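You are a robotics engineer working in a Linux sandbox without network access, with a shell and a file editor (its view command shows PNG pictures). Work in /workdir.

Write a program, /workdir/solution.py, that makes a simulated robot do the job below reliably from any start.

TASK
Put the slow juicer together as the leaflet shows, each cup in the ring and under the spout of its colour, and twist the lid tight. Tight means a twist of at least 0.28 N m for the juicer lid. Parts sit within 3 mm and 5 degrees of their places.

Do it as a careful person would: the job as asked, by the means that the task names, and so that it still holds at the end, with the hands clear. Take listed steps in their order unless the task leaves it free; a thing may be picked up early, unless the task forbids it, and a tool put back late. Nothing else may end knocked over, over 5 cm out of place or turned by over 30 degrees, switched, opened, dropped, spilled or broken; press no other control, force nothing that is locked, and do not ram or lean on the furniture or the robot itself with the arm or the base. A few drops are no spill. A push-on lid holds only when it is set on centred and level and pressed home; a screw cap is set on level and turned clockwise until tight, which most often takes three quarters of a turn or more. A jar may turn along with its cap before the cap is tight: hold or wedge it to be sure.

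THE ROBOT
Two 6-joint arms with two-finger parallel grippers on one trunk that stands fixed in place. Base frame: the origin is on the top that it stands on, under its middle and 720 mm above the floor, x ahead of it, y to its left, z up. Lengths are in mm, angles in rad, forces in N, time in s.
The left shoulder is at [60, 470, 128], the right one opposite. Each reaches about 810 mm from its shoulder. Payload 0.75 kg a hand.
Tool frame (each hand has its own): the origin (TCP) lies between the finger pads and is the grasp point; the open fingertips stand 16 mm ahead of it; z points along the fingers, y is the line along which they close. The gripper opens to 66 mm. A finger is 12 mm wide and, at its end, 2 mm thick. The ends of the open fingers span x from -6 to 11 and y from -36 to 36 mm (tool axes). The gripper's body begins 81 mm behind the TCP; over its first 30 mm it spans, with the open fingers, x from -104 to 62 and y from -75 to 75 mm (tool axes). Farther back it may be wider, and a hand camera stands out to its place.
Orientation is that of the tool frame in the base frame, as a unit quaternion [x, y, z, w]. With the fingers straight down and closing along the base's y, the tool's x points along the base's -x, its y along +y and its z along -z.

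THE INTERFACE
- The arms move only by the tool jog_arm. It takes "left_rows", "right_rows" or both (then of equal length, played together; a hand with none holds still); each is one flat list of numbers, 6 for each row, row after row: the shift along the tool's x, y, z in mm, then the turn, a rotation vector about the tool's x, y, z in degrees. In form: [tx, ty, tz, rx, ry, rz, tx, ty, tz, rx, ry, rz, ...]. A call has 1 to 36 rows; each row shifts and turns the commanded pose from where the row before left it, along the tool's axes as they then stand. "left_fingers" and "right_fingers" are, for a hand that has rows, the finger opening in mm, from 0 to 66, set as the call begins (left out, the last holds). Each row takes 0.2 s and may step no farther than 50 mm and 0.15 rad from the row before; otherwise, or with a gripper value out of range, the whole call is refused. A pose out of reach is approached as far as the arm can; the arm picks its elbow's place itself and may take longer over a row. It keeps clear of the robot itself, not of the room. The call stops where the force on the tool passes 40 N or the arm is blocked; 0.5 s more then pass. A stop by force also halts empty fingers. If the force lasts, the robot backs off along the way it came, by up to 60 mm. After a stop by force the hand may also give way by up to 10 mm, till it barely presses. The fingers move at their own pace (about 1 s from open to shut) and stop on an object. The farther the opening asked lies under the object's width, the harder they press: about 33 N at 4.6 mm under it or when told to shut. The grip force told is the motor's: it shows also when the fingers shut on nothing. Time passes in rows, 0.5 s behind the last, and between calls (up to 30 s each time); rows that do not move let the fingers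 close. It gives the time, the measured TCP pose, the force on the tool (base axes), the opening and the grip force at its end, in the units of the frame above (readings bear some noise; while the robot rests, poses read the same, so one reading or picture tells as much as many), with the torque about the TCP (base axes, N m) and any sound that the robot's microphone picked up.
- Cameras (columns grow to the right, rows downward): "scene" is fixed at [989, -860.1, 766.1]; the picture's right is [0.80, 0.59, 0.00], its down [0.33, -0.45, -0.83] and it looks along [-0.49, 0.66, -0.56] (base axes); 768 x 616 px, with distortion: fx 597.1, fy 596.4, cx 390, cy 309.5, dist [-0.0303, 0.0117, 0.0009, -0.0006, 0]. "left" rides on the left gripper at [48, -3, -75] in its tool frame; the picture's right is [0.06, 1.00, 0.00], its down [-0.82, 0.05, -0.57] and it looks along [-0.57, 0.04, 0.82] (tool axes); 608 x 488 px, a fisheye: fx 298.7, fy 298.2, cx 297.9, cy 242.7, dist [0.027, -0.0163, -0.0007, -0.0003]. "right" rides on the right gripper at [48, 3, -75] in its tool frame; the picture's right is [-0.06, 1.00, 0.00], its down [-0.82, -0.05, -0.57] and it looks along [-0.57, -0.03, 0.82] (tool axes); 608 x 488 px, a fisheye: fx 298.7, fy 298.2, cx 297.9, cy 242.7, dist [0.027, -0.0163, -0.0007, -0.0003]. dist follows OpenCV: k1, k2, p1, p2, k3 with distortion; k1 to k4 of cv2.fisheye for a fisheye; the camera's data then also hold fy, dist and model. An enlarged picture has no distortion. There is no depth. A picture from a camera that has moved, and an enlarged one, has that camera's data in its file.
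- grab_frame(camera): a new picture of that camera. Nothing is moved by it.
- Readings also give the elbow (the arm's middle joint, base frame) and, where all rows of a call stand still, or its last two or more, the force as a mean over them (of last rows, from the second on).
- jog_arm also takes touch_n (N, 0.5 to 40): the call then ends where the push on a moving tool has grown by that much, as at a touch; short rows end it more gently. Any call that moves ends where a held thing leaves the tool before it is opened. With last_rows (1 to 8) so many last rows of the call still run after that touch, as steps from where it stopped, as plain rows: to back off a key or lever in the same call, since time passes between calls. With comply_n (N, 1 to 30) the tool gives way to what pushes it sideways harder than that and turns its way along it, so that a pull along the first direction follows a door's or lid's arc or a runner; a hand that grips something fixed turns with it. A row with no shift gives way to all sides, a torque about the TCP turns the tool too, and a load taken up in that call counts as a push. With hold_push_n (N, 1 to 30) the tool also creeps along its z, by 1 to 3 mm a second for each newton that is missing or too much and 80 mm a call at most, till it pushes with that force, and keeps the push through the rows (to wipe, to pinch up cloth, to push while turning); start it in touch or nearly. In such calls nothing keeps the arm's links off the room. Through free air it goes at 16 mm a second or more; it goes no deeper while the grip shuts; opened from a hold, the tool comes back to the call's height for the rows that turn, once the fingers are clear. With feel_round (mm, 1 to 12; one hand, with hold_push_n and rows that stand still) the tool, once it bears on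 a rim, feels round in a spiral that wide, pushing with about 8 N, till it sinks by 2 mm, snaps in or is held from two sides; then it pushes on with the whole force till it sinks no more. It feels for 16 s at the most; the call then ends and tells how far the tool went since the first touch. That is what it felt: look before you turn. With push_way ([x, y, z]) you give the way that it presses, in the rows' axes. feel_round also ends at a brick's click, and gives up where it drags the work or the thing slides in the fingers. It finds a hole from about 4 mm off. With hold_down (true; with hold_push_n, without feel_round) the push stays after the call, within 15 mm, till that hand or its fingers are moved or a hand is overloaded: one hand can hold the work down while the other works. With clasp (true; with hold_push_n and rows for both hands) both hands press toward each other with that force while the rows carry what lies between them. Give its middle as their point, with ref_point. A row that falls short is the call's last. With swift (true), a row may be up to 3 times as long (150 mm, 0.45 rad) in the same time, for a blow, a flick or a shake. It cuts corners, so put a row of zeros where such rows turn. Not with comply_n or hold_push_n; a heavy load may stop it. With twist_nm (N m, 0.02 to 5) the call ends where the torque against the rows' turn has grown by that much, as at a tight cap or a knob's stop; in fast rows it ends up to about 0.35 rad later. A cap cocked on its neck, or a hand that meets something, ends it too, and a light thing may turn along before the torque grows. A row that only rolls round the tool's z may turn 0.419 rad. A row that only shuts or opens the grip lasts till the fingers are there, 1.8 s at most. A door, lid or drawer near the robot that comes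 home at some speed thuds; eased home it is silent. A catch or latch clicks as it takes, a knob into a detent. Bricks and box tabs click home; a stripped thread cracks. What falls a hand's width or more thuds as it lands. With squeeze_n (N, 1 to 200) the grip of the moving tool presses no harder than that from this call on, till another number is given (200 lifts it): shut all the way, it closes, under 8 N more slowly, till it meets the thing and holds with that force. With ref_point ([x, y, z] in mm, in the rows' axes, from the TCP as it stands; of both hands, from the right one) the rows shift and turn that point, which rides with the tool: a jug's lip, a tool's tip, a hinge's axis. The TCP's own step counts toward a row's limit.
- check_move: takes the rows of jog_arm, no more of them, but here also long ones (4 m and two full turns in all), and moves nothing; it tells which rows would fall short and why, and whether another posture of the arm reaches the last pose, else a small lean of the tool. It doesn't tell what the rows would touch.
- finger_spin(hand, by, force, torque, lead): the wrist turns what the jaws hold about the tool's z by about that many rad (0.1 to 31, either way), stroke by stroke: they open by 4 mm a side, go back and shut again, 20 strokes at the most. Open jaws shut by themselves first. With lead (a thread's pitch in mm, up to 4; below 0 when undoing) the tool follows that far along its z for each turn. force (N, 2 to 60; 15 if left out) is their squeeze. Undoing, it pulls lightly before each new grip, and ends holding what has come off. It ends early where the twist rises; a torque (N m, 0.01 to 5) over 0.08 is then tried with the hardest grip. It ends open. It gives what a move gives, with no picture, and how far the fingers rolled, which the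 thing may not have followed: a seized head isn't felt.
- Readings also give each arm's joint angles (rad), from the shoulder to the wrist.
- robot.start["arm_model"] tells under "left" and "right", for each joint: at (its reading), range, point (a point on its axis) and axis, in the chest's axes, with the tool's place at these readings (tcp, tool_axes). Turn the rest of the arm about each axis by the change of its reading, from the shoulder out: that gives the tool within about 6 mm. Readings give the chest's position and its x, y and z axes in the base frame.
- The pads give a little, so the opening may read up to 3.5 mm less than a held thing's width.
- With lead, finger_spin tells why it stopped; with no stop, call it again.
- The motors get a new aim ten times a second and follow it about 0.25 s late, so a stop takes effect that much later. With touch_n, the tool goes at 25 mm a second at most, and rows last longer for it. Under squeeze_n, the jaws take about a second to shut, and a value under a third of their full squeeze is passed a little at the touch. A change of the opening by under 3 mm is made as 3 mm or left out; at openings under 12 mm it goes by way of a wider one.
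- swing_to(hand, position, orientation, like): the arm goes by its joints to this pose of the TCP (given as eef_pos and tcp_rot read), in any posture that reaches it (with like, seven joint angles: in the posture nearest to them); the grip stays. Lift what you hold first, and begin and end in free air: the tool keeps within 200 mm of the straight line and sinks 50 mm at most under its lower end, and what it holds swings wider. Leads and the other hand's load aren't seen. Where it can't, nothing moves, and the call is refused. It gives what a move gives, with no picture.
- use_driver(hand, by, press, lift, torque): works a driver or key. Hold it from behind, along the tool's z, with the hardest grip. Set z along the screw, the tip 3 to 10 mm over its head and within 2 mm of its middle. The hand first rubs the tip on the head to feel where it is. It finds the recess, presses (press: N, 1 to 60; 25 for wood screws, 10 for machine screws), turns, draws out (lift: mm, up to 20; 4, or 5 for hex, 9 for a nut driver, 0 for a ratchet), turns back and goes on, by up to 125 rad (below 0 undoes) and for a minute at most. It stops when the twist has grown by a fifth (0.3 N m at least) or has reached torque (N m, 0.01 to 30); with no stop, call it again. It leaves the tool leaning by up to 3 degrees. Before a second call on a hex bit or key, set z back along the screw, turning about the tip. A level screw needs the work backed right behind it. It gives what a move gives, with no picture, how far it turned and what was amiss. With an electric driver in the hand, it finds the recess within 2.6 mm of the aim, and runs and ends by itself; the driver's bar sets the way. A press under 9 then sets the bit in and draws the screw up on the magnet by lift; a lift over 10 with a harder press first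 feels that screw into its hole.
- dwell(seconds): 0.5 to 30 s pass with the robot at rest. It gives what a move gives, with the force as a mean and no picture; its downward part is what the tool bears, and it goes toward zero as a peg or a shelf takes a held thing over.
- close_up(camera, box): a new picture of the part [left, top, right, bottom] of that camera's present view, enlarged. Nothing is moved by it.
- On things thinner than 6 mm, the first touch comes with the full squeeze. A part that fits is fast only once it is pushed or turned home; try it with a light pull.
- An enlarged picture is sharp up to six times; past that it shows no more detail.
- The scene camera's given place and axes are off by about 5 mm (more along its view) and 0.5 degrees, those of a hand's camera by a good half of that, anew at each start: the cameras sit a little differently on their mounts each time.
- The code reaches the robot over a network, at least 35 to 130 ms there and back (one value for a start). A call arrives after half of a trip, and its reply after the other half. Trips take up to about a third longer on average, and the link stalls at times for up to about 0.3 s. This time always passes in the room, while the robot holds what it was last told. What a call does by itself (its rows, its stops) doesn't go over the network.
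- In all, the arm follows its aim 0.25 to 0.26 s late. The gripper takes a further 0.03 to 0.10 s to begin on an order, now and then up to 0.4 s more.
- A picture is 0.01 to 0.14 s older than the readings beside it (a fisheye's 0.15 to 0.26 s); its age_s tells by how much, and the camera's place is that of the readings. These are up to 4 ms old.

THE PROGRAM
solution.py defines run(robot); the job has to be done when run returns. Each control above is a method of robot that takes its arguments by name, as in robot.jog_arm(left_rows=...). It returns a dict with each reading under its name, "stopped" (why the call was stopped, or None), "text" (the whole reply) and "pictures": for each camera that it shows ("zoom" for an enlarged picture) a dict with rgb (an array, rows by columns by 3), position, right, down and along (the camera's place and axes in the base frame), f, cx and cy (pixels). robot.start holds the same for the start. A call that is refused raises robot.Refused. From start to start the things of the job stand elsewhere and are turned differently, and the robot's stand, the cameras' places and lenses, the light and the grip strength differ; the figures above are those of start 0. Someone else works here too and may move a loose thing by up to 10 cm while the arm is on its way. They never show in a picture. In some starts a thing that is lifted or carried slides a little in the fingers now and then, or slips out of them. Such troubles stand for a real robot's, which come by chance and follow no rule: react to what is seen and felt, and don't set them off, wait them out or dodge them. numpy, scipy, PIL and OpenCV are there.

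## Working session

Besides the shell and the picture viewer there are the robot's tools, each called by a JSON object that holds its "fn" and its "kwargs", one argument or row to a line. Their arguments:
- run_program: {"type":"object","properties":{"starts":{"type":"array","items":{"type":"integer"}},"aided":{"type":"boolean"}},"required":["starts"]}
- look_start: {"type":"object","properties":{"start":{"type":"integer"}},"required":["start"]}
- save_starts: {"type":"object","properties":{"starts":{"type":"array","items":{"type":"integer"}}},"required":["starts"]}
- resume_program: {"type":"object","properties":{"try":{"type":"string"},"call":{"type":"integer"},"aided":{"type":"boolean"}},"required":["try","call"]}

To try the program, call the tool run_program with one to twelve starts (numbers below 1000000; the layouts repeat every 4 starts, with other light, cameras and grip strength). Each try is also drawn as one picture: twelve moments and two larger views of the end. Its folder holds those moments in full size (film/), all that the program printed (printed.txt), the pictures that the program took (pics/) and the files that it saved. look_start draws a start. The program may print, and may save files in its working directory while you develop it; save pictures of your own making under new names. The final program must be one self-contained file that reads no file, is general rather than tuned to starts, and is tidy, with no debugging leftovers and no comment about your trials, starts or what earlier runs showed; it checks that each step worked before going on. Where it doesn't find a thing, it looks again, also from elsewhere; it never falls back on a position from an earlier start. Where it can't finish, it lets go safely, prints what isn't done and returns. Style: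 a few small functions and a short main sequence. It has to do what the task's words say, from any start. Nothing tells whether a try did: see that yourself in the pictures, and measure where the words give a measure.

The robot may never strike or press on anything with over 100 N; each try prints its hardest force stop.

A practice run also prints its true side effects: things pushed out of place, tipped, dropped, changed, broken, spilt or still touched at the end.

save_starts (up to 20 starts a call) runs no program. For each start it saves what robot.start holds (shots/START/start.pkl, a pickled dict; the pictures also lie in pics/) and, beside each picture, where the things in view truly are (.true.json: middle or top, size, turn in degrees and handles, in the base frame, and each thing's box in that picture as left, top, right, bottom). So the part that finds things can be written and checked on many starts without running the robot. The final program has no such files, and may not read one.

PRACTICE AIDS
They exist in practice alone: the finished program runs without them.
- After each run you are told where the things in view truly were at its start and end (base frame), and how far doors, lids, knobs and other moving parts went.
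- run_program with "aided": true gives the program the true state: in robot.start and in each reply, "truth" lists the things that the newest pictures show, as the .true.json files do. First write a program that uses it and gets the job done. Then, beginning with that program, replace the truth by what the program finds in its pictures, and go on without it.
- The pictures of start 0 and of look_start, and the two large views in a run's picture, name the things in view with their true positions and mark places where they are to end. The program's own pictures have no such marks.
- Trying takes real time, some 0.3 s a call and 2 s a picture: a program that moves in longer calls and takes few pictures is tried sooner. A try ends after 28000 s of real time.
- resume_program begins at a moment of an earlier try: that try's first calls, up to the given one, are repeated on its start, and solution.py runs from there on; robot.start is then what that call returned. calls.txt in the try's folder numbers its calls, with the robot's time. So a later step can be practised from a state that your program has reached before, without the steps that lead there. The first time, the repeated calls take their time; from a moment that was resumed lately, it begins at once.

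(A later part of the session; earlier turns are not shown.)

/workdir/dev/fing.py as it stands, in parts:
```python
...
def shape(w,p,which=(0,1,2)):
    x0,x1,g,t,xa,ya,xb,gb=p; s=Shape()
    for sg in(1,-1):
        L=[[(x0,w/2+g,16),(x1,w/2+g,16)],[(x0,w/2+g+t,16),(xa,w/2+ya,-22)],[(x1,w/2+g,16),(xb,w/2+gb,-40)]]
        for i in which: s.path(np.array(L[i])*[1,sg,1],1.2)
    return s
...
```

{"fn": "run_program", "kwargs": {
  "starts": [2,7,11,12,21,22],
  "aided": true
}}

```text
start 2: the program ran to its end; ended at 831 s after 641 calls; force stops 0; side effects: none; picture: runs/021_start2/film.png
truly, at the start (base frame, mm): juicer motor middle [500.0, -16.0, 87.0], turned 81.0 degrees; juice cup middle [556.0, -403.0, 56.0], turned 93.0 degrees; pulp cup middle [542.0, 398.0, 56.0], turned 90.0 degrees; juicer drum middle [415.0, -340.0, 51.0], turned 93.0 degrees; juicer strainer middle [532.0, 258.0, 46.0], turned 90.0 degrees; juicer auger middle [550.0, -273.0, 51.0], turned 93.0 degrees; juicer pusher middle [382.0, 234.0, 50.0], turned 90.0 degrees; juicer lid middle [395.0, 374.0, 51.0], turned 90.0 degrees; grey draining board middle [457.0, 320.0, 4.0], turned 90.0 degrees; white draining board middle [475.0, -337.0, 4.0], turned 93.0 degrees; juicer leaflet middle [164.0, -14.0, 133.0], turned 91.0 degrees
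truly, at the end (base frame, mm): juicer motor middle [500.0, -16.0, 87.0], turned 81.0 degrees; juice cup middle [481.0, -122.0, 60.0], turned 133.0 degrees; pulp cup middle [518.0, 90.0, 60.0], turned 31.0 degrees; juicer drum middle [498.0, -16.0, 168.0], turned 81.0 degrees; juicer strainer middle [498.0, -16.0, 167.0], turned 88.0 degrees; juicer auger middle [500.0, -16.0, 182.0], turned 81.0 degrees; juicer pusher middle [498.0, -15.0, 273.0], turned 115.0 degrees; juicer lid middle [498.0, -16.0, 241.0], turned 0.0 degrees; white draining board middle [475.0, -337.0, 4.0], turned 93.0 degrees; grey draining board middle [457.0, 320.0, 4.0], turned 90.0 degrees
trouble: the juice cup is not where it should be
done

start 7: the program ran to its end; ended at 863 s after 649 calls; force stops 0; side effects: none; picture: runs/021_start7/film.png
truly, at the start (base frame, mm): juicer motor middle [469.0, -45.0, 87.0], turned 88.0 degrees; juice cup middle [553.0, -410.0, 56.0], turned 90.0 degrees; pulp cup middle [561.0, 362.0, 56.0], turned 81.0 degrees; juicer drum middle [415.0, -340.0, 51.0], turned 90.0 degrees; juicer strainer middle [529.0, 226.0, 46.0], turned 81.0 degrees; juicer auger middle [553.0, -280.0, 51.0], turned 90.0 degrees; juicer pusher middle [378.0, 227.0, 50.0], turned 81.0 degrees; juicer lid middle [413.0, 363.0, 51.0], turned 81.0 degrees; grey draining board middle [465.0, 299.0, 4.0], turned 81.0 degrees; white draining board middle [475.0, -340.0, 4.0], turned 90.0 degrees
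truly, at the end (base frame, mm): juicer motor middle [469.0, -45.0, 87.0], turned 88.0 degrees; juice cup middle [464.0, -152.0, 60.0], turned 151.0 degrees; pulp cup middle [474.0, 63.0, 60.0], turned 43.0 degrees; juicer drum middle [470.0, -44.0, 168.0], turned 87.0 degrees; juicer strainer middle [469.0, -44.0, 167.0], turned 86.0 degrees; juicer auger middle [470.0, -45.0, 182.0], turned 88.0 degrees; juicer pusher middle [470.0, -43.0, 273.0], turned 107.0 degrees; juicer lid middle [470.0, -44.0, 241.0], turned -9.0 degrees; white draining board middle [475.0, -340.0, 4.0], turned 90.0 degrees; grey draining board middle [465.0, 299.0, 4.0], turned 81.0 degrees
trouble: the pulp cup did not go in
trouble: the pulp cup is not where it should be
trouble: the drum or its seat was lost from sight
trouble: the lid does not sit in its place
done

start 11: the program ran to its end; ended at 2334 s after 1542 calls; force stops 0; side effects: none; picture: runs/021_start11/film.png
truly, at the start (base frame, mm): juicer motor middle [469.0, -45.0, 87.0], turned 88.0 degrees; juice cup middle [553.0, -410.0, 56.0], turned 90.0 degrees; pulp cup middle [561.0, 362.0, 56.0], turned 81.0 degrees; juicer drum middle [415.0, -340.0, 51.0], turned 90.0 degrees; juicer strainer middle [529.0, 226.0, 46.0], turned 81.0 degrees; juicer auger middle [553.0, -280.0, 51.0], turned 90.0 degrees; juicer pusher middle [378.0, 227.0, 50.0], turned 81.0 degrees; juicer lid middle [413.0, 363.0, 51.0], turned 81.0 degrees; juicer leaflet middle [169.0, -58.0, 133.0], turned 86.0 degrees; grey draining board middle [465.0, 299.0, 4.0], turned 81.0 degrees; white draining board middle [475.0, -340.0, 4.0], turned 90.0 degrees
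truly, at the end (base frame, mm): juicer motor middle [470.0, -45.0, 87.0], turned 88.0 degrees; juice cup middle [466.0, -153.0, 60.0], turned 147.0 degrees; pulp cup middle [474.0, 63.0, 60.0], turned 52.0 degrees; juicer drum middle [470.0, -44.0, 168.0], turned 88.0 degrees; juicer strainer middle [470.0, -43.0, 167.0], turned 23.0 degrees; juicer auger middle [468.0, -33.0, 206.0], turned 86.0 degrees; juicer pusher middle [378.0, 227.0, 50.0], turned 81.0 degrees; juicer lid middle [413.0, 363.0, 51.0], turned 81.0 degrees; grey draining board middle [465.0, 299.0, 4.0], turned 81.0 degrees; juicer leaflet middle [169.0, -58.0, 133.0], turned 86.0 degrees; white draining board middle [475.0, -340.0, 4.0], turned 90.0 degrees
trouble: stopped in row 9 (left hand): the held thing left the tool; the commanded pose is now the measured one
trouble: the drum or its seat was lost from sight
trouble: the auger did not go in
trouble: the auger did not go in
trouble: stopped in row 5 (right hand): the held thing left the tool; the commanded pose is now the measured one
trouble: the auger is not where it should be
trouble: the auger is not where it should be
trouble: the auger is not where it should be
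EXC Trouble('six attempts failed')

start 12: the program ran to its end; ended at 1045 s after 732 calls; force stops 1, the hardest at 41 N; side effects: ju lid is still touched; picture: runs/021_start12/film.png
truly, at the start (base frame, mm): juicer motor middle [470.0, -50.0, 87.0], turned 89.0 degrees; juice cup middle [537.0, -410.0, 56.0], turned 90.0 degrees; pulp cup middle [548.0, 354.0, 56.0], turned 99.0 degrees; juicer drum middle [399.0, -340.0, 51.0], turned 90.0 degrees; juicer strainer middle [560.0, 215.0, 46.0], turned 99.0 degrees; juicer auger middle [537.0, -280.0, 51.0], turned 90.0 degrees; juicer pusher middle [416.0, 168.0, 50.0], turned 99.0 degrees; juicer lid middle [407.0, 308.0, 51.0], turned 99.0 degrees; grey draining board middle [477.0, 264.0, 4.0], turned 99.0 degrees; white draining board middle [459.0, -340.0, 4.0], turned 90.0 degrees; juicer leaflet middle [187.0, -25.0, 133.0], turned 95.0 degrees
truly, at the end (base frame, mm): juicer motor middle [470.0, -50.0, 87.0], turned 89.0 degrees; juice cup middle [468.0, -157.0, 60.0], turned 146.0 degrees; pulp cup middle [472.0, 58.0, 60.0], turned 48.0 degrees; juicer drum middle [425.0, 307.0, 51.0], turned 98.0 degrees; juicer strainer middle [424.0, 306.0, 50.0], turned 99.0 degrees; juicer auger middle [423.0, 305.0, 65.0], turned 99.0 degrees; juicer pusher middle [416.0, 169.0, 50.0], turned 99.0 degrees; juicer lid middle [425.0, 307.0, 128.0], turned 121.0 degrees; grey draining board middle [476.0, 264.0, 4.0], turned 99.0 degrees; juicer leaflet middle [187.0, -25.0, 133.0], turned 95.0 degrees; white draining board middle [459.0, -340.0, 4.0], turned 90.0 degrees
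trouble: stopped in row 6 (left hand): the held thing left the tool; the commanded pose is now the measured one
trouble: the lid did not go in
trouble: the lid or its seat was lost from sight
trouble: the lid did not go in
trouble: stopped in row 7 (left hand): the held thing left the tool; the commanded pose is now the measured one
trouble: the lid did not go in
trouble: stopped in row 10 (left hand): the force on the tool passed its limit at 41 N (the readings are from after the stop); the commanded pose is now the measured one
EXC Trouble('six attempts failed')

start 21: the program ran to its end; ended at 1145 s after 816 calls; force stops 0; side effects: none; picture: runs/021_start21/film.png
truly, at the start (base frame, mm): juicer motor middle [469.0, -45.0, 87.0], turned 86.0 degrees; juice cup middle [572.0, -418.0, 56.0], turned 97.0 degrees; pulp cup middle [537.0, 378.0, 56.0], turned 90.0 degrees; juicer drum middle [426.0, -366.0, 51.0], turned 97.0 degrees; juicer strainer middle [528.0, 238.0, 46.0], turned 90.0 degrees; juicer auger middle [556.0, -289.0, 51.0], turned 97.0 degrees; juicer pusher middle [378.0, 214.0, 50.0], turned 90.0 degrees; juicer lid middle [390.0, 354.0, 51.0], turned 90.0 degrees; grey draining board middle [453.0, 300.0, 4.0], turned 90.0 degrees; juicer leaflet middle [173.0, -33.0, 133.0], turned 92.0 degrees; white draining board middle [486.0, -358.0, 4.0], turned 97.0 degrees
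truly, at the end (base frame, mm): juicer motor middle [469.0, -45.0, 87.0], turned 86.0 degrees; juice cup middle [463.0, -152.0, 60.0], turned 150.0 degrees; pulp cup middle [477.0, 62.0, 60.0], turned 65.0 degrees; juicer drum middle [469.0, -44.0, 168.0], turned 86.0 degrees; juicer strainer middle [469.0, -45.0, 167.0], turned 91.0 degrees; juicer auger middle [469.0, -45.0, 182.0], turned 86.0 degrees; juicer pusher middle [469.0, -44.0, 273.0], turned 114.0 degrees; juicer lid middle [469.0, -44.0, 241.0], turned 12.0 degrees; white draining board middle [486.0, -358.0, 4.0], turned 97.0 degrees; grey draining board middle [453.0, 300.0, 4.0], turned 90.0 degrees
trouble: the pulp cup is not where it should be
trouble: the lid did not go in
trouble: the lid did not go in
done

start 22: the program ran to its end; ended at 607 s after 398 calls; force stops 0; side effects: ju drum is still touched; picture: runs/021_start22/film.png
truly, at the start (base frame, mm): juicer motor middle [500.0, -16.0, 87.0], turned 81.0 degrees; juice cup middle [556.0, -403.0, 56.0], turned 93.0 degrees; pulp cup middle [542.0, 398.0, 56.0], turned 90.0 degrees; juicer drum middle [415.0, -340.0, 51.0], turned 93.0 degrees; juicer strainer middle [532.0, 258.0, 46.0], turned 90.0 degrees; juicer auger middle [550.0, -273.0, 51.0], turned 93.0 degrees; juicer pusher middle [382.0, 234.0, 50.0], turned 90.0 degrees; juicer lid middle [395.0, 374.0, 51.0], turned 90.0 degrees; juicer leaflet middle [164.0, -14.0, 133.0], turned 91.0 degrees; grey draining board middle [457.0, 320.0, 4.0], turned 90.0 degrees; white draining board middle [475.0, -337.0, 4.0], turned 93.0 degrees
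truly, at the end (base frame, mm): juicer motor middle [500.0, -16.0, 87.0], turned 81.0 degrees; juice cup middle [483.0, -123.0, 60.0], turned 145.0 degrees; pulp cup middle [518.0, 91.0, 60.0], turned 30.0 degrees; juicer drum middle [501.0, -15.0, 248.0], turned 81.0 degrees; juicer strainer middle [532.0, 258.0, 46.0], turned 90.0 degrees; juicer auger middle [550.0, -273.0, 51.0], turned 93.0 degrees; juicer pusher middle [382.0, 234.0, 50.0], turned 90.0 degrees; juicer lid middle [395.0, 374.0, 51.0], turned 90.0 degrees; juicer leaflet middle [164.0, -14.0, 133.0], turned 91.0 degrees; grey draining board middle [457.0, 320.0, 4.0], turned 90.0 degrees; white draining board middle [475.0, -337.0, 4.0], turned 93.0 degrees
trouble: the drum or its seat was lost from sight
trouble: the drum or its seat was lost from sight
trouble: the drum or its seat was lost from sight
trouble: the drum or its seat was lost from sight
trouble: the drum or its seat was lost from sight
trouble: the drum or its seat was lost from sight
EXC Trouble('six attempts failed')
```

```bash
cd /workdir; grep -h "BADLOOK" runs/021_start22/log.txt | cut -c1-200 | head -6; grep -h "BADLOOK drum" runs/021_start7/log.txt runs/021_start11/log.txt | cut -c1-200 | head; for s in 11 12; do grep -B7 "TROUBLE.*held thing" runs/021_start$s/log.txt | cut -c1-170; done
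```

```text
[161|189]  BADLOOK drum s:77/83,95,88|l:85/87,69,96|r:46/24,48 [1.1 0.3] [1.5 0.8] [0.1 0.1] [0.7 0. ] est [  3.8  -2.6 203.4   0.3] TRUE [  4.  -3. 204.   0.]
[161|189]  BADLOOK drum s:77/83,95,88|l:84/88,70,96|r:46/24,48 [1.6 0.4] [1.6 0.8] [0.1 0.1] [0.7 0. ] est [  3.8  -2.6 203.5   0.3] TRUE [  4.  -3. 204.   0.]
[164|203]  BADLOOK drum r:53/40,58,22,47,21 [2.  0.8] est [ -79.6 -323.2   46.1    0.4] TRUE [ -81. -323.   45.    0.]
[164|203]  BADLOOK drum r:53/38,44,14,43,64 [2.4 1.2] est [ -79.  -324.8   46.     1.6] TRUE [ -81. -323.   45.    0.]
[176|225]  BADLOOK drum r:61/70,52,31 [6.3 0.8] est [ -79.7 -323.2    9.1    1.1] TRUE [ -80. -323.    8.    0.]
[176|225]  BADLOOK drum r:61/70,51,31 [6.7 0.9] est [ -79.7 -323.2    9.1    1.1] TRUE [ -80. -323.    8.    0.]
[281|324]  BADLOOK drum s:79/88,80,95|l:63/68,44,66|r:41/25,39 [1.9 0.3] [3.6 3.7] [1.3 1.3] [1.1 0. ] est [  2.1  -0.6 203.8   3.9] TRUE [  2.   0. 196.   4.]
[281|324]  BADLOOK drum s:81/89,79,95|l:67/71,59,84|r:38/36,44 [4.  0.7] [3.5 4. ] [0.8 1.1] [1.3 0. ] est [  2.2  -0.5 203.7   3.9] TRUE [  2.   0. 196.   4.]
[163|203]  BADLOOK drum s:31/93,54|r:30/69,58,82,83,40 [1.1 0.2] [1.7 2.4] [0.2 0. ] est [ -51.6 -296.7   35.8    0.4] TRUE [ -51. -297.   19.    2.]
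[168|215]  BADLOOK drum s:85/80,98,58|l:86/89,81,96|r:30/5,26 [1.1 0.6] [3.9 1.8] [0.8 1.5] [0.3 0. ] est [  1.3  -0.6 200.5   1. ] TRUE [  2.   0. 200.   1.]
[168|215]  BADLOOK drum s:84/80,98,57|l:85/90,80,96|r:31/5,24 [1.5 0.6] [3.9 2. ] [0.7 1.3] [0.3 0. ] est [  1.4  -0.6 200.5   0.9] TRUE [  2.   0. 200.   1.]
[81|100]       steer [  0.    0.    0.  -11.7   8.3   8.8] [ 0. -0.  0.] [ 0.4 -0.9 -1.8  0.3  0.9  0.2] [-1.2 -0.2 -0.9]
[83|100]  look pulp cup s:91/91,81|l:83/97 [0.7 0.2] [0.1 0. ] [0.5 0. ] est [ 92.1 406.7   8.1   0. ] TRUE [ 92. 407.   8.   0.]
[83|100] grasp miss [ 0.1 -1.3 -1.6  0.2  0.9 -0.1]
[84|102] width 53.00
[87|104]  look pulp cup s:96/94,84|l:87/94 [0.4 0. ] [1.5 0.2] [0.1 0. ] est [ 90.4 406.9  35.4   0.4] TRUE [ 91. 407.  35.   0.]
[87|104] travel left gap 28 up 80.00 59.07 q [-0.6  0.5  1.3 -0.4  1.   0.8] 0
[89|112] STOPPED stopped in row 9 (left hand): the held thing left the tool; the commanded pose is now the measured one
[89|112] TROUBLE stopped in row 9 (left hand): the held thing left the tool; the commanded pose is now the measured one
--
[1435|2196]    lower 22.91 6.05
[1436|2199]       steer [  17.8  100.6 -146.8    6.2   68.1   51.7] [0. 0. 0.] [ -3.5 -22.8   5.7  -1.7  -1.2   4.7] [-15.5  -3.3  20.6]
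[1436|2199]    lower 22.61 11.69
[1439|2199]  BADLOOK auger s:42/75,31,40,26|l:42/72,35,38,79,91|r:50/52,23,24,71 [0.1 0. ] [1.5 0.6] [1.2 1.1] [0.7 0. ] [0.6 0.1] est [ -2.1 -23.6 161.3   1.6] TRUE [  6
[1439|2199]  BADLOOK auger s:36/75,32,39,26|l:49/73,35,39,79,92|r:41/42,28,27,71 [0.1 0. ] [2. 1.] [0.8 1. ] [0.7 0. ] [0.8 0.1] est [ -2.4 -19.4 156.8   5.3] TRUE [  6. 
[1439|2199]   OFF auger [23.1 22.1  2. ] [ -2.9 -22.9]
[1440|2208] STOPPED stopped in row 5 (right hand): the held thing left the tool; the commanded pose is now the measured one
[1440|2208] TROUBLE stopped in row 5 (right hand): the held thing left the tool; the commanded pose is now the measured one
[161|193]       steer [ 5.8  0.   0.  -6.  15.6  4.3] [ 8. -0.  0.] [ 0.6 -0.3  0.4 -0.6  0.7 -0. ] [-4.1  0.3  2. ]
[163|193]  look strainer s:92/80,96|l:83/90,99,63 [0.8 0.2] [0.2 0. ] [0.5 0. ] est [ 89.9 265.7   6.6   0. ] TRUE [ 90. 265.   8.   0.]
[163|193] grasp miss [ 1.2 -0.   0.1 -0.6  0.5 -0.2]
[164|195] width 6.30
[167|197]  look strainer s:93/89,92|l:80/68,63 [0.7 0.2] [2.2 5.4] [0.7 0. ] est [ 92.  262.2  34.3   2.4] TRUE [ 92. 261.  32.   2.]
[167|197] travel left gap 28 up 220.00 12.37 q [-0.7  0.5  1.  -0.5  0.7  0.6] 0.35
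[168|200] STOPPED stopped in row 6 (left hand): the held thing left the tool; the commanded pose is now the measured one
[168|200] TROUBLE stopped in row 6 (left hand): the held thing left the tool; the commanded pose is now the measured one
--
[615|868]  look lid s:83/84,55,62,67,51|l:68/62,56,86,73,66,94 [1.  0.1] [1.1 0. ] [1. 0.] est [-53.2 352.8   9.3   0. ] TRUE [-54. 356.   8.   0.]
[617|873]       steer [  0.    0.    0.    8.4   5.9 -10.6] [ 0. -0.  0.] [ 2.4 -1.2  0.   0.1 -0.1 -0.1] [-0.2  0.7 -0.2]
[618|874]       steer [  7.    0.    0.   15.    8.2 -10.7] [ 8. -0.  0.] [-0.4 -0.4  0.8 -0.3  0.4 -0.9] [-1.8 -0.2  0.3]
[620|874]  look lid s:82/80,53,56,65,50|l:62/66,49,77,59,41 [0.6 0.1] [0.2 0. ] [0.9 0. ] est [-53.2 352.7   9.4   0. ] TRUE [-54. 356.   8.   0.]
[620|874] grasp miss [-0.1  0.   0.6 -0.4  0.4 -0.9]
[621|877] width 47.70
[622|879] STOPPED stopped in row 7 (left hand): the held thing left the tool; the commanded pose is now the measured one
[622|879] TROUBLE stopped in row 7 (left hand): the held thing left the tool; the commanded pose is now the measured one
```

```bash
cd /workdir && awk '/CHECKPOINT drum/{f=1} f{print; n++} n>26{exit}' runs/021_start22/log.txt | grep -v "steer\|arrived" | cut -c1-200; ls runs/021_start22/look01[56]*; python3 - <<'E'
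import cv2,numpy as np
def rd(f):
    im=cv2.imread(f); out=np.zeros((512,1920,3),np.uint8); out[:,:im.shape[1]]=im[:,:1920]; return out
ims=[rd('runs/021_start22/look0161.jpg'),rd('runs/021_start11/look0168.jpg')]
cv2.imwrite('tmp/a.png',np.vstack(ims))
E
```

```text
[135|155] CHECKPOINT drum 135
[136|155]  look drum s:81/ est [ -82.4 -325.2    8.     0. ] TRUE [ -85. -324.    8.    0.]
[136|155] PLAN drum 0.98 right 80.25 67.74 46.00 1
[137|157] travel left gap 28 up 20.00 0.00 q [-0.8 -0.1  1.6 -0.   0.8  0. ] 0
[140|160]  look drum l:73/82,76,98,80 [2.  0.6] est [ -82.4 -325.2    8.     0. ] TRUE [ -85. -324.    8.    0.]
[141|163] travel right gap 28 up 20.00 0.00 q [-0.1 -0.2  2.2  0.9  1.2 -1.8] 0
[145|167]  look drum s:82/55|r:81/80,74,56,71,49,63 [3.  1.4] [0.8 0.1] [0.6 0. ] est [ -82.9 -325.2    7.4    0. ] TRUE [ -85. -324.    8.    0.]
[148|170]  look drum s:81/68|r:74/74,61,72,53,58,53 [0.3 0.2] [0.4 0. ] [0.7 0. ] est [ -83.  -324.8    7.3    0. ] TRUE [ -85. -324.    8.    0.]
[152|175]  look drum s:81/66|r:56/55,93,48,90,76,45 [1.3 0.1] [0.8 0.1] [1.4 0. ] est [ -83.3 -324.5    6.6    0. ] TRUE [ -85. -324.    8.    0.]
[152|175] grasp miss [ 0.8  0.6 -1.5  0.3 -0.1  0.5]
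[153|178] width 4.80
[156|180]  look drum s:75/73|r:55/25,73,13,40 [1.3 0.6] [3.2 6.3] [0.3 0. ] est [ -82.1 -330.1   43.8    5.5] TRUE [ -84. -329.   39.    5.]
[156|180] travel right gap 28 up 140.00 0.00 q [ 0.8  0.4  1.   0.5  1.1 -0.5] 0.33
[161|189]  BADLOOK drum s:77/83,95,88|l:85/87,69,96|r:46/24,48 [1.1 0.3] [1.5 0.8] [0.1 0.1] [0.7 0. ] est [  3.8  -2.6 203.4   0.3] TRUE [  4.  -3. 204.   0.]
[161|189]  BADLOOK drum s:77/83,95,88|l:84/88,70,96|r:46/24,48 [1.6 0.4] [1.6 0.8] [0.1 0.1] [0.7 0. ] est [  3.8  -2.6 203.5   0.3] TRUE [  4.  -3. 204.   0.]
[161|189]   OFF drum [ 4.  78.1  0.3] [ 3.4 -2.1]
[161|189] TROUBLE the drum or its seat was lost from sight
[161|189] CHECKPOINT trouble 161
[161|189] travel right gap 28 up 5.80 160.00 q [-0.  -0.1  2.2  0.9  1.2 -1.9] 0
[164|203]  BADLOOK drum r:53/40,58,22,47,21 [2.  0.8] est [ -79.6 -323.2   46.1    0.4] TRUE [ -81. -323.   45.    0.]
[164|203]  BADLOOK drum r:53/38,44,14,43,64 [2.4 1.2] est [ -79.  -324.8   46.     1.6] TRUE [ -81. -323.   45.    0.]
runs/021_start22/look0152.jpg
runs/021_start22/look0156.jpg
runs/021_start22/look0161.jpg
runs/021_start22/look0161b.jpg
runs/021_start22/look0164.jpg
runs/021_start22/look0164b.jpg
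```

View /workdir/tmp/a.png

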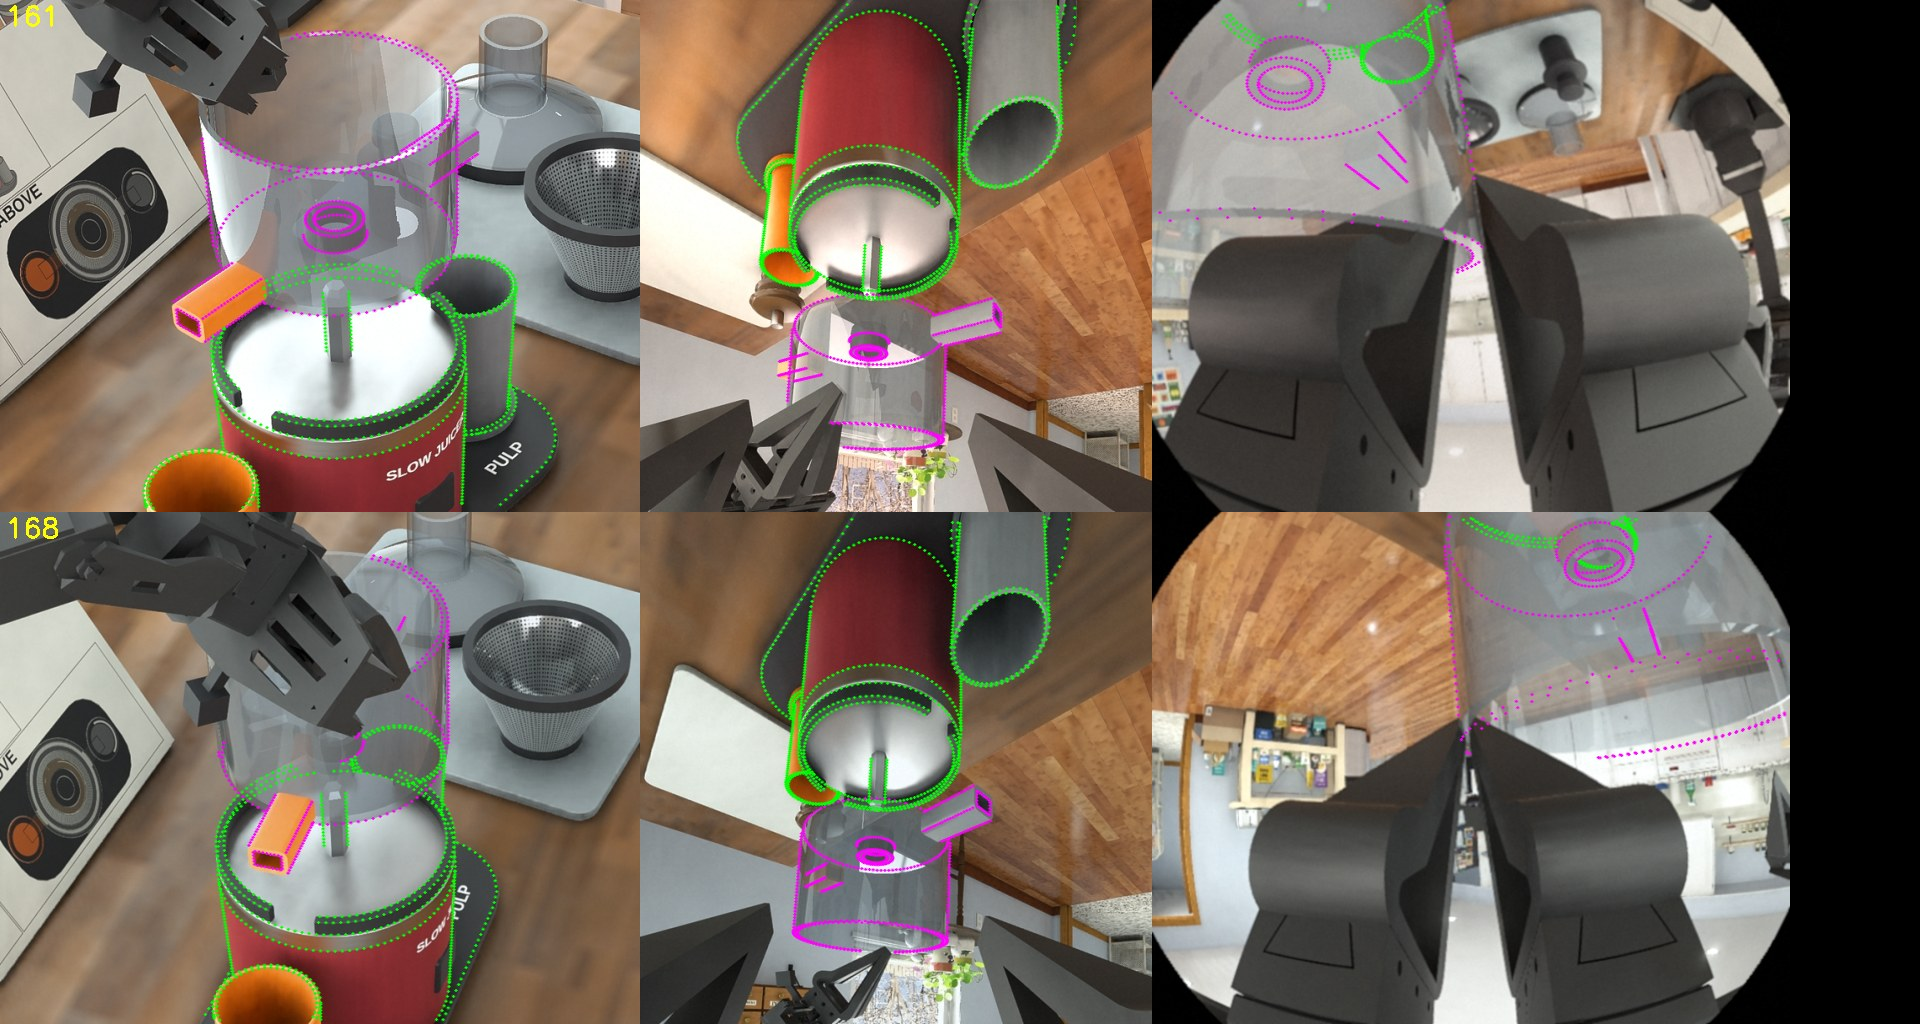

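```bash
cd /workdir && cat > dev/seg.sh <<'E'
#!/bin/bash
# seg.sh RUN FROM TO : compact log between call numbers
awk -F'[][|]' -v a=$2 -v b=$3 '$2>=a && $2<=b' /workdir/runs/$1/log.txt | grep -v "${4:-steer}\|arrived\|travel" | sed 's/  */ /g; s/\[ /[/g; s/|[0-9]*\] /] /' | awk '/lower/{printf "%s ",$3; l=1; next} l{print ""; l=0} {print}' | cut -c1-${5:-190}
E
chmod +x dev/seg.sh; grep -n "CHECKPOINT lid\|TROUBLE" runs/021_start21/log.txt runs/021_start12/log.txt runs/021_start7/log.txt| cut -c1-110; n=$(grep -m1 "CHECKPOINT lid" runs/021_start21/log.txt | awk '{print $NF}'); dev/seg.sh 021_start21 $n $((n+85)) | sed 's/ s:.*est/ est/'
```

```text
runs/021_start21/log.txt:79:[77|101] TROUBLE the pulp cup is not where it should be
runs/021_start21/log.txt:351:[356|483] CHECKPOINT lid 356
runs/021_start21/log.txt:475:[460|621] TROUBLE the lid did not go in
runs/021_start21/log.txt:487:[474|654] CHECKPOINT lid 474
runs/021_start21/log.txt:626:[587|813] TROUBLE the lid did not go in
runs/021_start21/log.txt:639:[602|846] CHECKPOINT lid 602
runs/021_start12/log.txt:154:[168|200] TROUBLE stopped in row 6 (left hand): the held thing left the tool; the
runs/021_start12/log.txt:293:[310|391] CHECKPOINT lid 310
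runs/021_start12/log.txt:424:[417|538] TROUBLE the lid did not go in
runs/021_start12/log.txt:436:[431|571] CHECKPOINT lid 431
runs/021_start12/log.txt:458:[460|616] TROUBLE the lid or its seat was lost from sight
runs/021_start12/log.txt:474:[478|660] CHECKPOINT lid 478
runs/021_start12/log.txt:603:[586|810] TROUBLE the lid did not go in
runs/021_start12/log.txt:615:[600|844] CHECKPOINT lid 600
runs/021_start12/log.txt:632:[622|879] TROUBLE stopped in row 7 (left hand): the held thing left the tool; the
runs/021_start12/log.txt:640:[631|895] CHECKPOINT lid 631
runs/021_start12/log.txt:758:[728|1030] TROUBLE the lid did not go in
runs/021_start12/log.txt:765:[732|1045] TROUBLE stopped in row 10 (left hand): the force on the tool passed it
runs/021_start7/log.txt:196:[166|169] TROUBLE the pulp cup did not go in
runs/021_start7/log.txt:228:[202|224] TROUBLE the pulp cup is not where it should be
runs/021_start7/log.txt:298:[281|324] TROUBLE the drum or its seat was lost from sight
runs/021_start7/log.txt:509:[495|605] CHECKPOINT lid 495
runs/021_start7/log.txt:549:[542|663] TROUBLE the lid does not sit in its place
runs/021_start7/log.txt:558:[548|689] CHECKPOINT lid 548
[356] look auger est [-0.1 0. 137.8 0. ] TRUE [0. 0. 139. 0.]
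[356] OFF auger [0.1 -1.2 0. ] [-0.1 0.1]
[356] CHECKPOINT lid 356
[357] look lid est [-75.7 401.5 8.3 0. ] TRUE [-79. 399. 8. 0.]
[357] PLAN lid 1.00 left -68.02 -71.05 70.00 1
[361] look drum r:71/78,81,79,81,74,79,85 [3.2 0.8] est [1.5 0. 123.7 0.1] TRUE [2. 0. 125. 0.]
[366] look lid est [-75.1 401.8 8.8 0. ] TRUE [-79. 399. 8. 0.]
[370] look lid est [-74.6 402.1 9.5 0. ] TRUE [-79. 399. 8. 0.]
[375] look lid est [-74.5 402.2 9.6 0. ] TRUE [-79. 399. 8. 0.]
[375] grasp miss [0.1 1. -0.8 -0.1 0.2 -0.9]
[376] width 47.40
[379] look lid est [-75.1 402.7 41.4 0.5] TRUE [-80. 400. 40. 1.]
[384] look lid est [-1. -2.3 251.2 1.9] TRUE [-1. -2. 250. 2.]
[384] OFF lid [2.1 49.5 1.9] [-0.9 -1.8]
[389] look lid est [-0.8 -0.6 213.7 2.2] TRUE [0. -1. 212. 2.]
[389] OFF lid [1. 12. 2.2] [-0.8 0.5]
[389] CHECKPOINT lined up lid 389
12.04 11.28 9.91 4.44 3.04 -0.14 
[397] BADLOOK lid est [1.2 0.2 200.9 0.3] TRUE [2. 0. 202. 0.]
[397] BADLOOK lid est [1.2 0.2 200.9 0.3] TRUE [2. 0. 202. 0.]
[397] OFF lid [0.7 -0.7 0.3] [-0.1 0.7]
[404] look lid est [-1.5 0.2 218.7 1.9] TRUE [-1. 0. 218. 2.]
[404] OFF lid [0.6 17. 1.9] [-0.1 -0.6]
[406] CHECKPOINT lined up lid 406
15.93 10.47 9.51 8.16 7.18 3.39 2.09 1.67 2.31 
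[417] BADLOOK lid est [-0.3 0.6 203.7 2.3] TRUE [0. 1. 202. 2.]
[417] BADLOOK lid est [-0.3 0.6 203.8 2.3] TRUE [0. 1. 202. 2.]
[417] OFF lid [0.1 1.9 1. ] [-0. -0.]
[427] look lid est [-1.5 0.5 217.3 2.2] TRUE [-1. 1. 216. 2.]
[427] OFF lid [0.7 15.7 2.2] [-0.7 -0.1]
[427] CHECKPOINT lined up lid 427
15.67 17.98 13.66 8.71 3.92 2.10 3.14 2.87 -0.11 
[438] BADLOOK lid est [0.5 1.1 201. 0.3] TRUE [1. 1. 202. 0.]
[438] BADLOOK lid est [0.5 1.1 201. 0.3] TRUE [1. 1. 202. 0.]
[438] OFF lid [1.3 -0.5 0.8] [-0.6 1.2]
```

```bash
cd /workdir && grep -h "BADLOOK lid\|^\[389.* look" runs/021_start21/log.txt | cut -c1-150 | awk 'NR%2==1' | head -6; echo; dev/seg.sh 021_start12 330 365 | cut -c1-200; dev/seg.sh 021_start7 520 548 | cut -c1-200; python3 - <<'E'
import cv2,numpy as np
def rd(f):
    im=cv2.imread(f); out=np.zeros((512,1920,3),np.uint8); out[:,:im.shape[1]]=im[:,:1920]; return out
cv2.imwrite('tmp/a.png',np.vstack([rd('runs/021_start21/look0397.jpg')]))
E
```

```text
[389|529]  look lid s:84/82,65,77,89,55|r:76/58,72,76,72,67|l:59/72,89,55 [0.5 0.1] [1.1 0.7] [0.1 0.7] [1.9 0. ] [0.1 0.1] est [ -0.8  -0.6 213.7   2
[397|536]  BADLOOK lid s:90/43,65,56,87,66|r:79/50,70,65,72,67|l:62/43,67,57 [0.2 0. ] [0.2 0.1] [0.2 0.2] [2.2 0. ] [0.3 0.2] est [  1.2   0.2 200.9 
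[417|560]  BADLOOK lid s:85/40,65,74,96,28|r:78/50,73,68,78,37|l:67/50,76,57 [0.5 0.1] [0.3 0.1] [0.3 0.1] [2. 0.] [0.7 0.3] est [ -0.3   0.6 203.8   
[438|582]  BADLOOK lid s:90/39,61,64,92,42|r:80/38,70,69,57,65|l:64/41,69,61 [0.  0.1] [0.1 0.2] [0.1 1. ] [2. 0.] [0.3 0.4] est [  0.5   1.1 201.    
[459|613]  BADLOOK lid s:89/56,59,67,92,30|r:79/52,67,70,77,25|l:62/41,58,28 [0.3 0. ] [0.5 0.1] [0.1 0.5] [2.3 0. ] [0.3 0.2] est [  0.3  -0.1 201.6 
[463|632]  BADLOOK lid l:57/45,78,79,75,34 [5.8 1.4] est [-74.6 402.2  50.4   0.8] TRUE [-79. 398.  45.   1.]

[332] look lid s:82/99,92,64,82|l:55/66,42,57,65,32,94 [0.6 0.3] [1. 0.4] [0.5 0. ] est [-63.6 356.9 39.9 0.6] TRUE [-64. 359. 39. 1.]
[337] look lid s:83/77,73,78,89,73|r:67/72,82,78,99,87,72|l:56/35 [1.5 0.3] [3. 1.] [0.2 0.8] [1.7 0. ] [0.1 0.1] est [-3. 0.7 247.3 1.9] TRUE [-3. 1. 245. 2.]
[337] OFF lid [3.3 45.5 1.9] [-2.7 1.9]
[344] look lid s:80/68,73,70,91,52|r:77/68,76,78,83,70|l:53/72,87,64 [0.6 0.1] [0.7 0.5] [0.1 0.5] [2.1 0. ] [0.1 0. ] est [-2.1 -1. 216. 2.5] TRUE [-2. -1. 214. 2.]
[344] OFF lid [1.2 14.3 2.5] [-1.1 -0.5]
[344] CHECKPOINT lined up lid 344
14.31 14.25 10.97 10.29 6.43 5.12 2.31 -0.64 
[354] BADLOOK lid s:86/56,74,61,89,36|r:79/53,73,73,89,65|l:60/28,71,60 [0.2 0.1] [0.4 0.2] [0.2 0.4] [1.7 0. ] [0.5 0.1] est [0.8 0. 200.9 0.1] TRUE [0. 0. 202. 0.]
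[354] BADLOOK lid s:84/56,73,61,89,38|r:79/52,72,71,89,64|l:61/27,70,62 [0.4 0.1] [0.6 0.3] [0.2 0.1] [1.7 0. ] [0.4 0.1] est [0.8 -0. 201. 0. ] TRUE [0. 0. 202. 0.]
[354] OFF lid [0.5 -0.9 0.5] [0.2 0.4]
[359] look lid s:83/78,71,55,86,37|r:78/73,73,66,85,52|l:52/72,87,29 [0.4 0.1] [0.3 0.1] [0.2 0.3] [1.8 0. ] [1.8 0.2] est [-1.1 -0.1 220.2 1.5] TRUE [-1. 0. 220. 2.]
[359] OFF lid [0.9 18.4 1.5] [0.5 -0.7]
[361] CHECKPOINT lined up lid 361
16.41 11.98 8.84 7.25 4.94 
[522] look lid s:88/87,73,80,87,73|r:73/69,80,76,95,70,89|l:53/ [0.9 0.2] [2.8 1.2] [1.9 0.5] [1.6 0. ] [0.2 0.1] est [-2.7 -0.9 243.5 1.7] TRUE [-2. 0. 244. 2.]
[522] OFF lid [2.8 41.7 1.7] [-2.5 -1.3]
[526] look lid s:90/85,70,79,92,59|r:78/69,75,77,70,58|l:59/54,79,68 [0.6 0.1] [1.1 0.7] [0.2 0.7] [1.8 0. ] [0.1 0.1] est [-1.5 -0.1 220.1 2. ] TRUE [-1. 0. 218. 2.]
[526] OFF lid [1.2 18.4 2. ] [-1.2 0.3]
[526] CHECKPOINT lined up lid 526
18.36 10.11 7.46 3.60 -0.64 
[533] look lid s:91/63,65,62,90,49|r:78/50,73,70,70,62|l:54/37,60,55 [0.2 0.1] [0.2 0.1] [0.1 0.4] [1.7 0. ] [0.6 0.1] est [0.6 0.6 200.9 0.1] TRUE [1. 1. 202. 0.]
[533] OFF lid [0.1 -0.9 0.1] [-0.1 -0. ]
[539] BADLOOK lid s:87/57,68,64,90,39|r:80/52,69,70,74,55|l:53/50,59,47 [0.1 0. ] [0.6 0.1] [1. 0.1] [1.8 0. ] [0.1 0.2] est [0.7 0.4 200.8 0.1] TRUE [1. 1. 202. 0.]
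[539] BADLOOK lid s:86/57,69,63,91,39|r:80/53,70,70,70,55|l:54/51,58,50 [0.3 0.1] [0.7 0.1] [0.1 0. ] [1.8 0. ] [0.1 0.2] est [0.7 0.4 200.9 0. ] TRUE [1. 1. 202. 0.]
[539] OFF lid [0. 0. 0.] [0. 0.]
[542] BADLOOK lid s:85/52,63,66,88,37|r:79/52,69,68,75,59|l:50/50,60,46 [0.3 0. ] [0.6 0.1] [0.9 0.2] [1.8 0. ] [0.1 0.1] est [0.7 0.4 200.8 0. ] TRUE [1. 1. 202. 0.]
[542] BADLOOK lid s:86/53,64,66,88,37|r:78/52,66,68,72,62|l:52/50,62,45 [0.4 0.1] [0.6 0.1] [0.2 0.1] [1.8 0. ] [0.1 0.1] est [0.7 0.4 200.9 0. ] TRUE [1. 1. 202. 0.]
[542] OFF lid [1. -0.8 0.2] [0.5 -0.8]
[542] TROUBLE the lid does not sit in its place
[542] CHECKPOINT trouble 542
[547] look pusher l:81/61,69,58 [8.5 1.3] est [-89.6 273.3 8. 0. ] TRUE [-91. 272. 8. 0.]
[548] BADLOOK motor r:78/82,57,48 [5.4 0.8] est [0. 0. 0. 0.] TRUE [0. 0. 0. 0.]
[548] look motor r:78/82,60,50 [7.8 1. ] est [0. 0. 0. 0.] TRUE [0. 0. 0. 0.]
[548] CHECKPOINT lid 548
```

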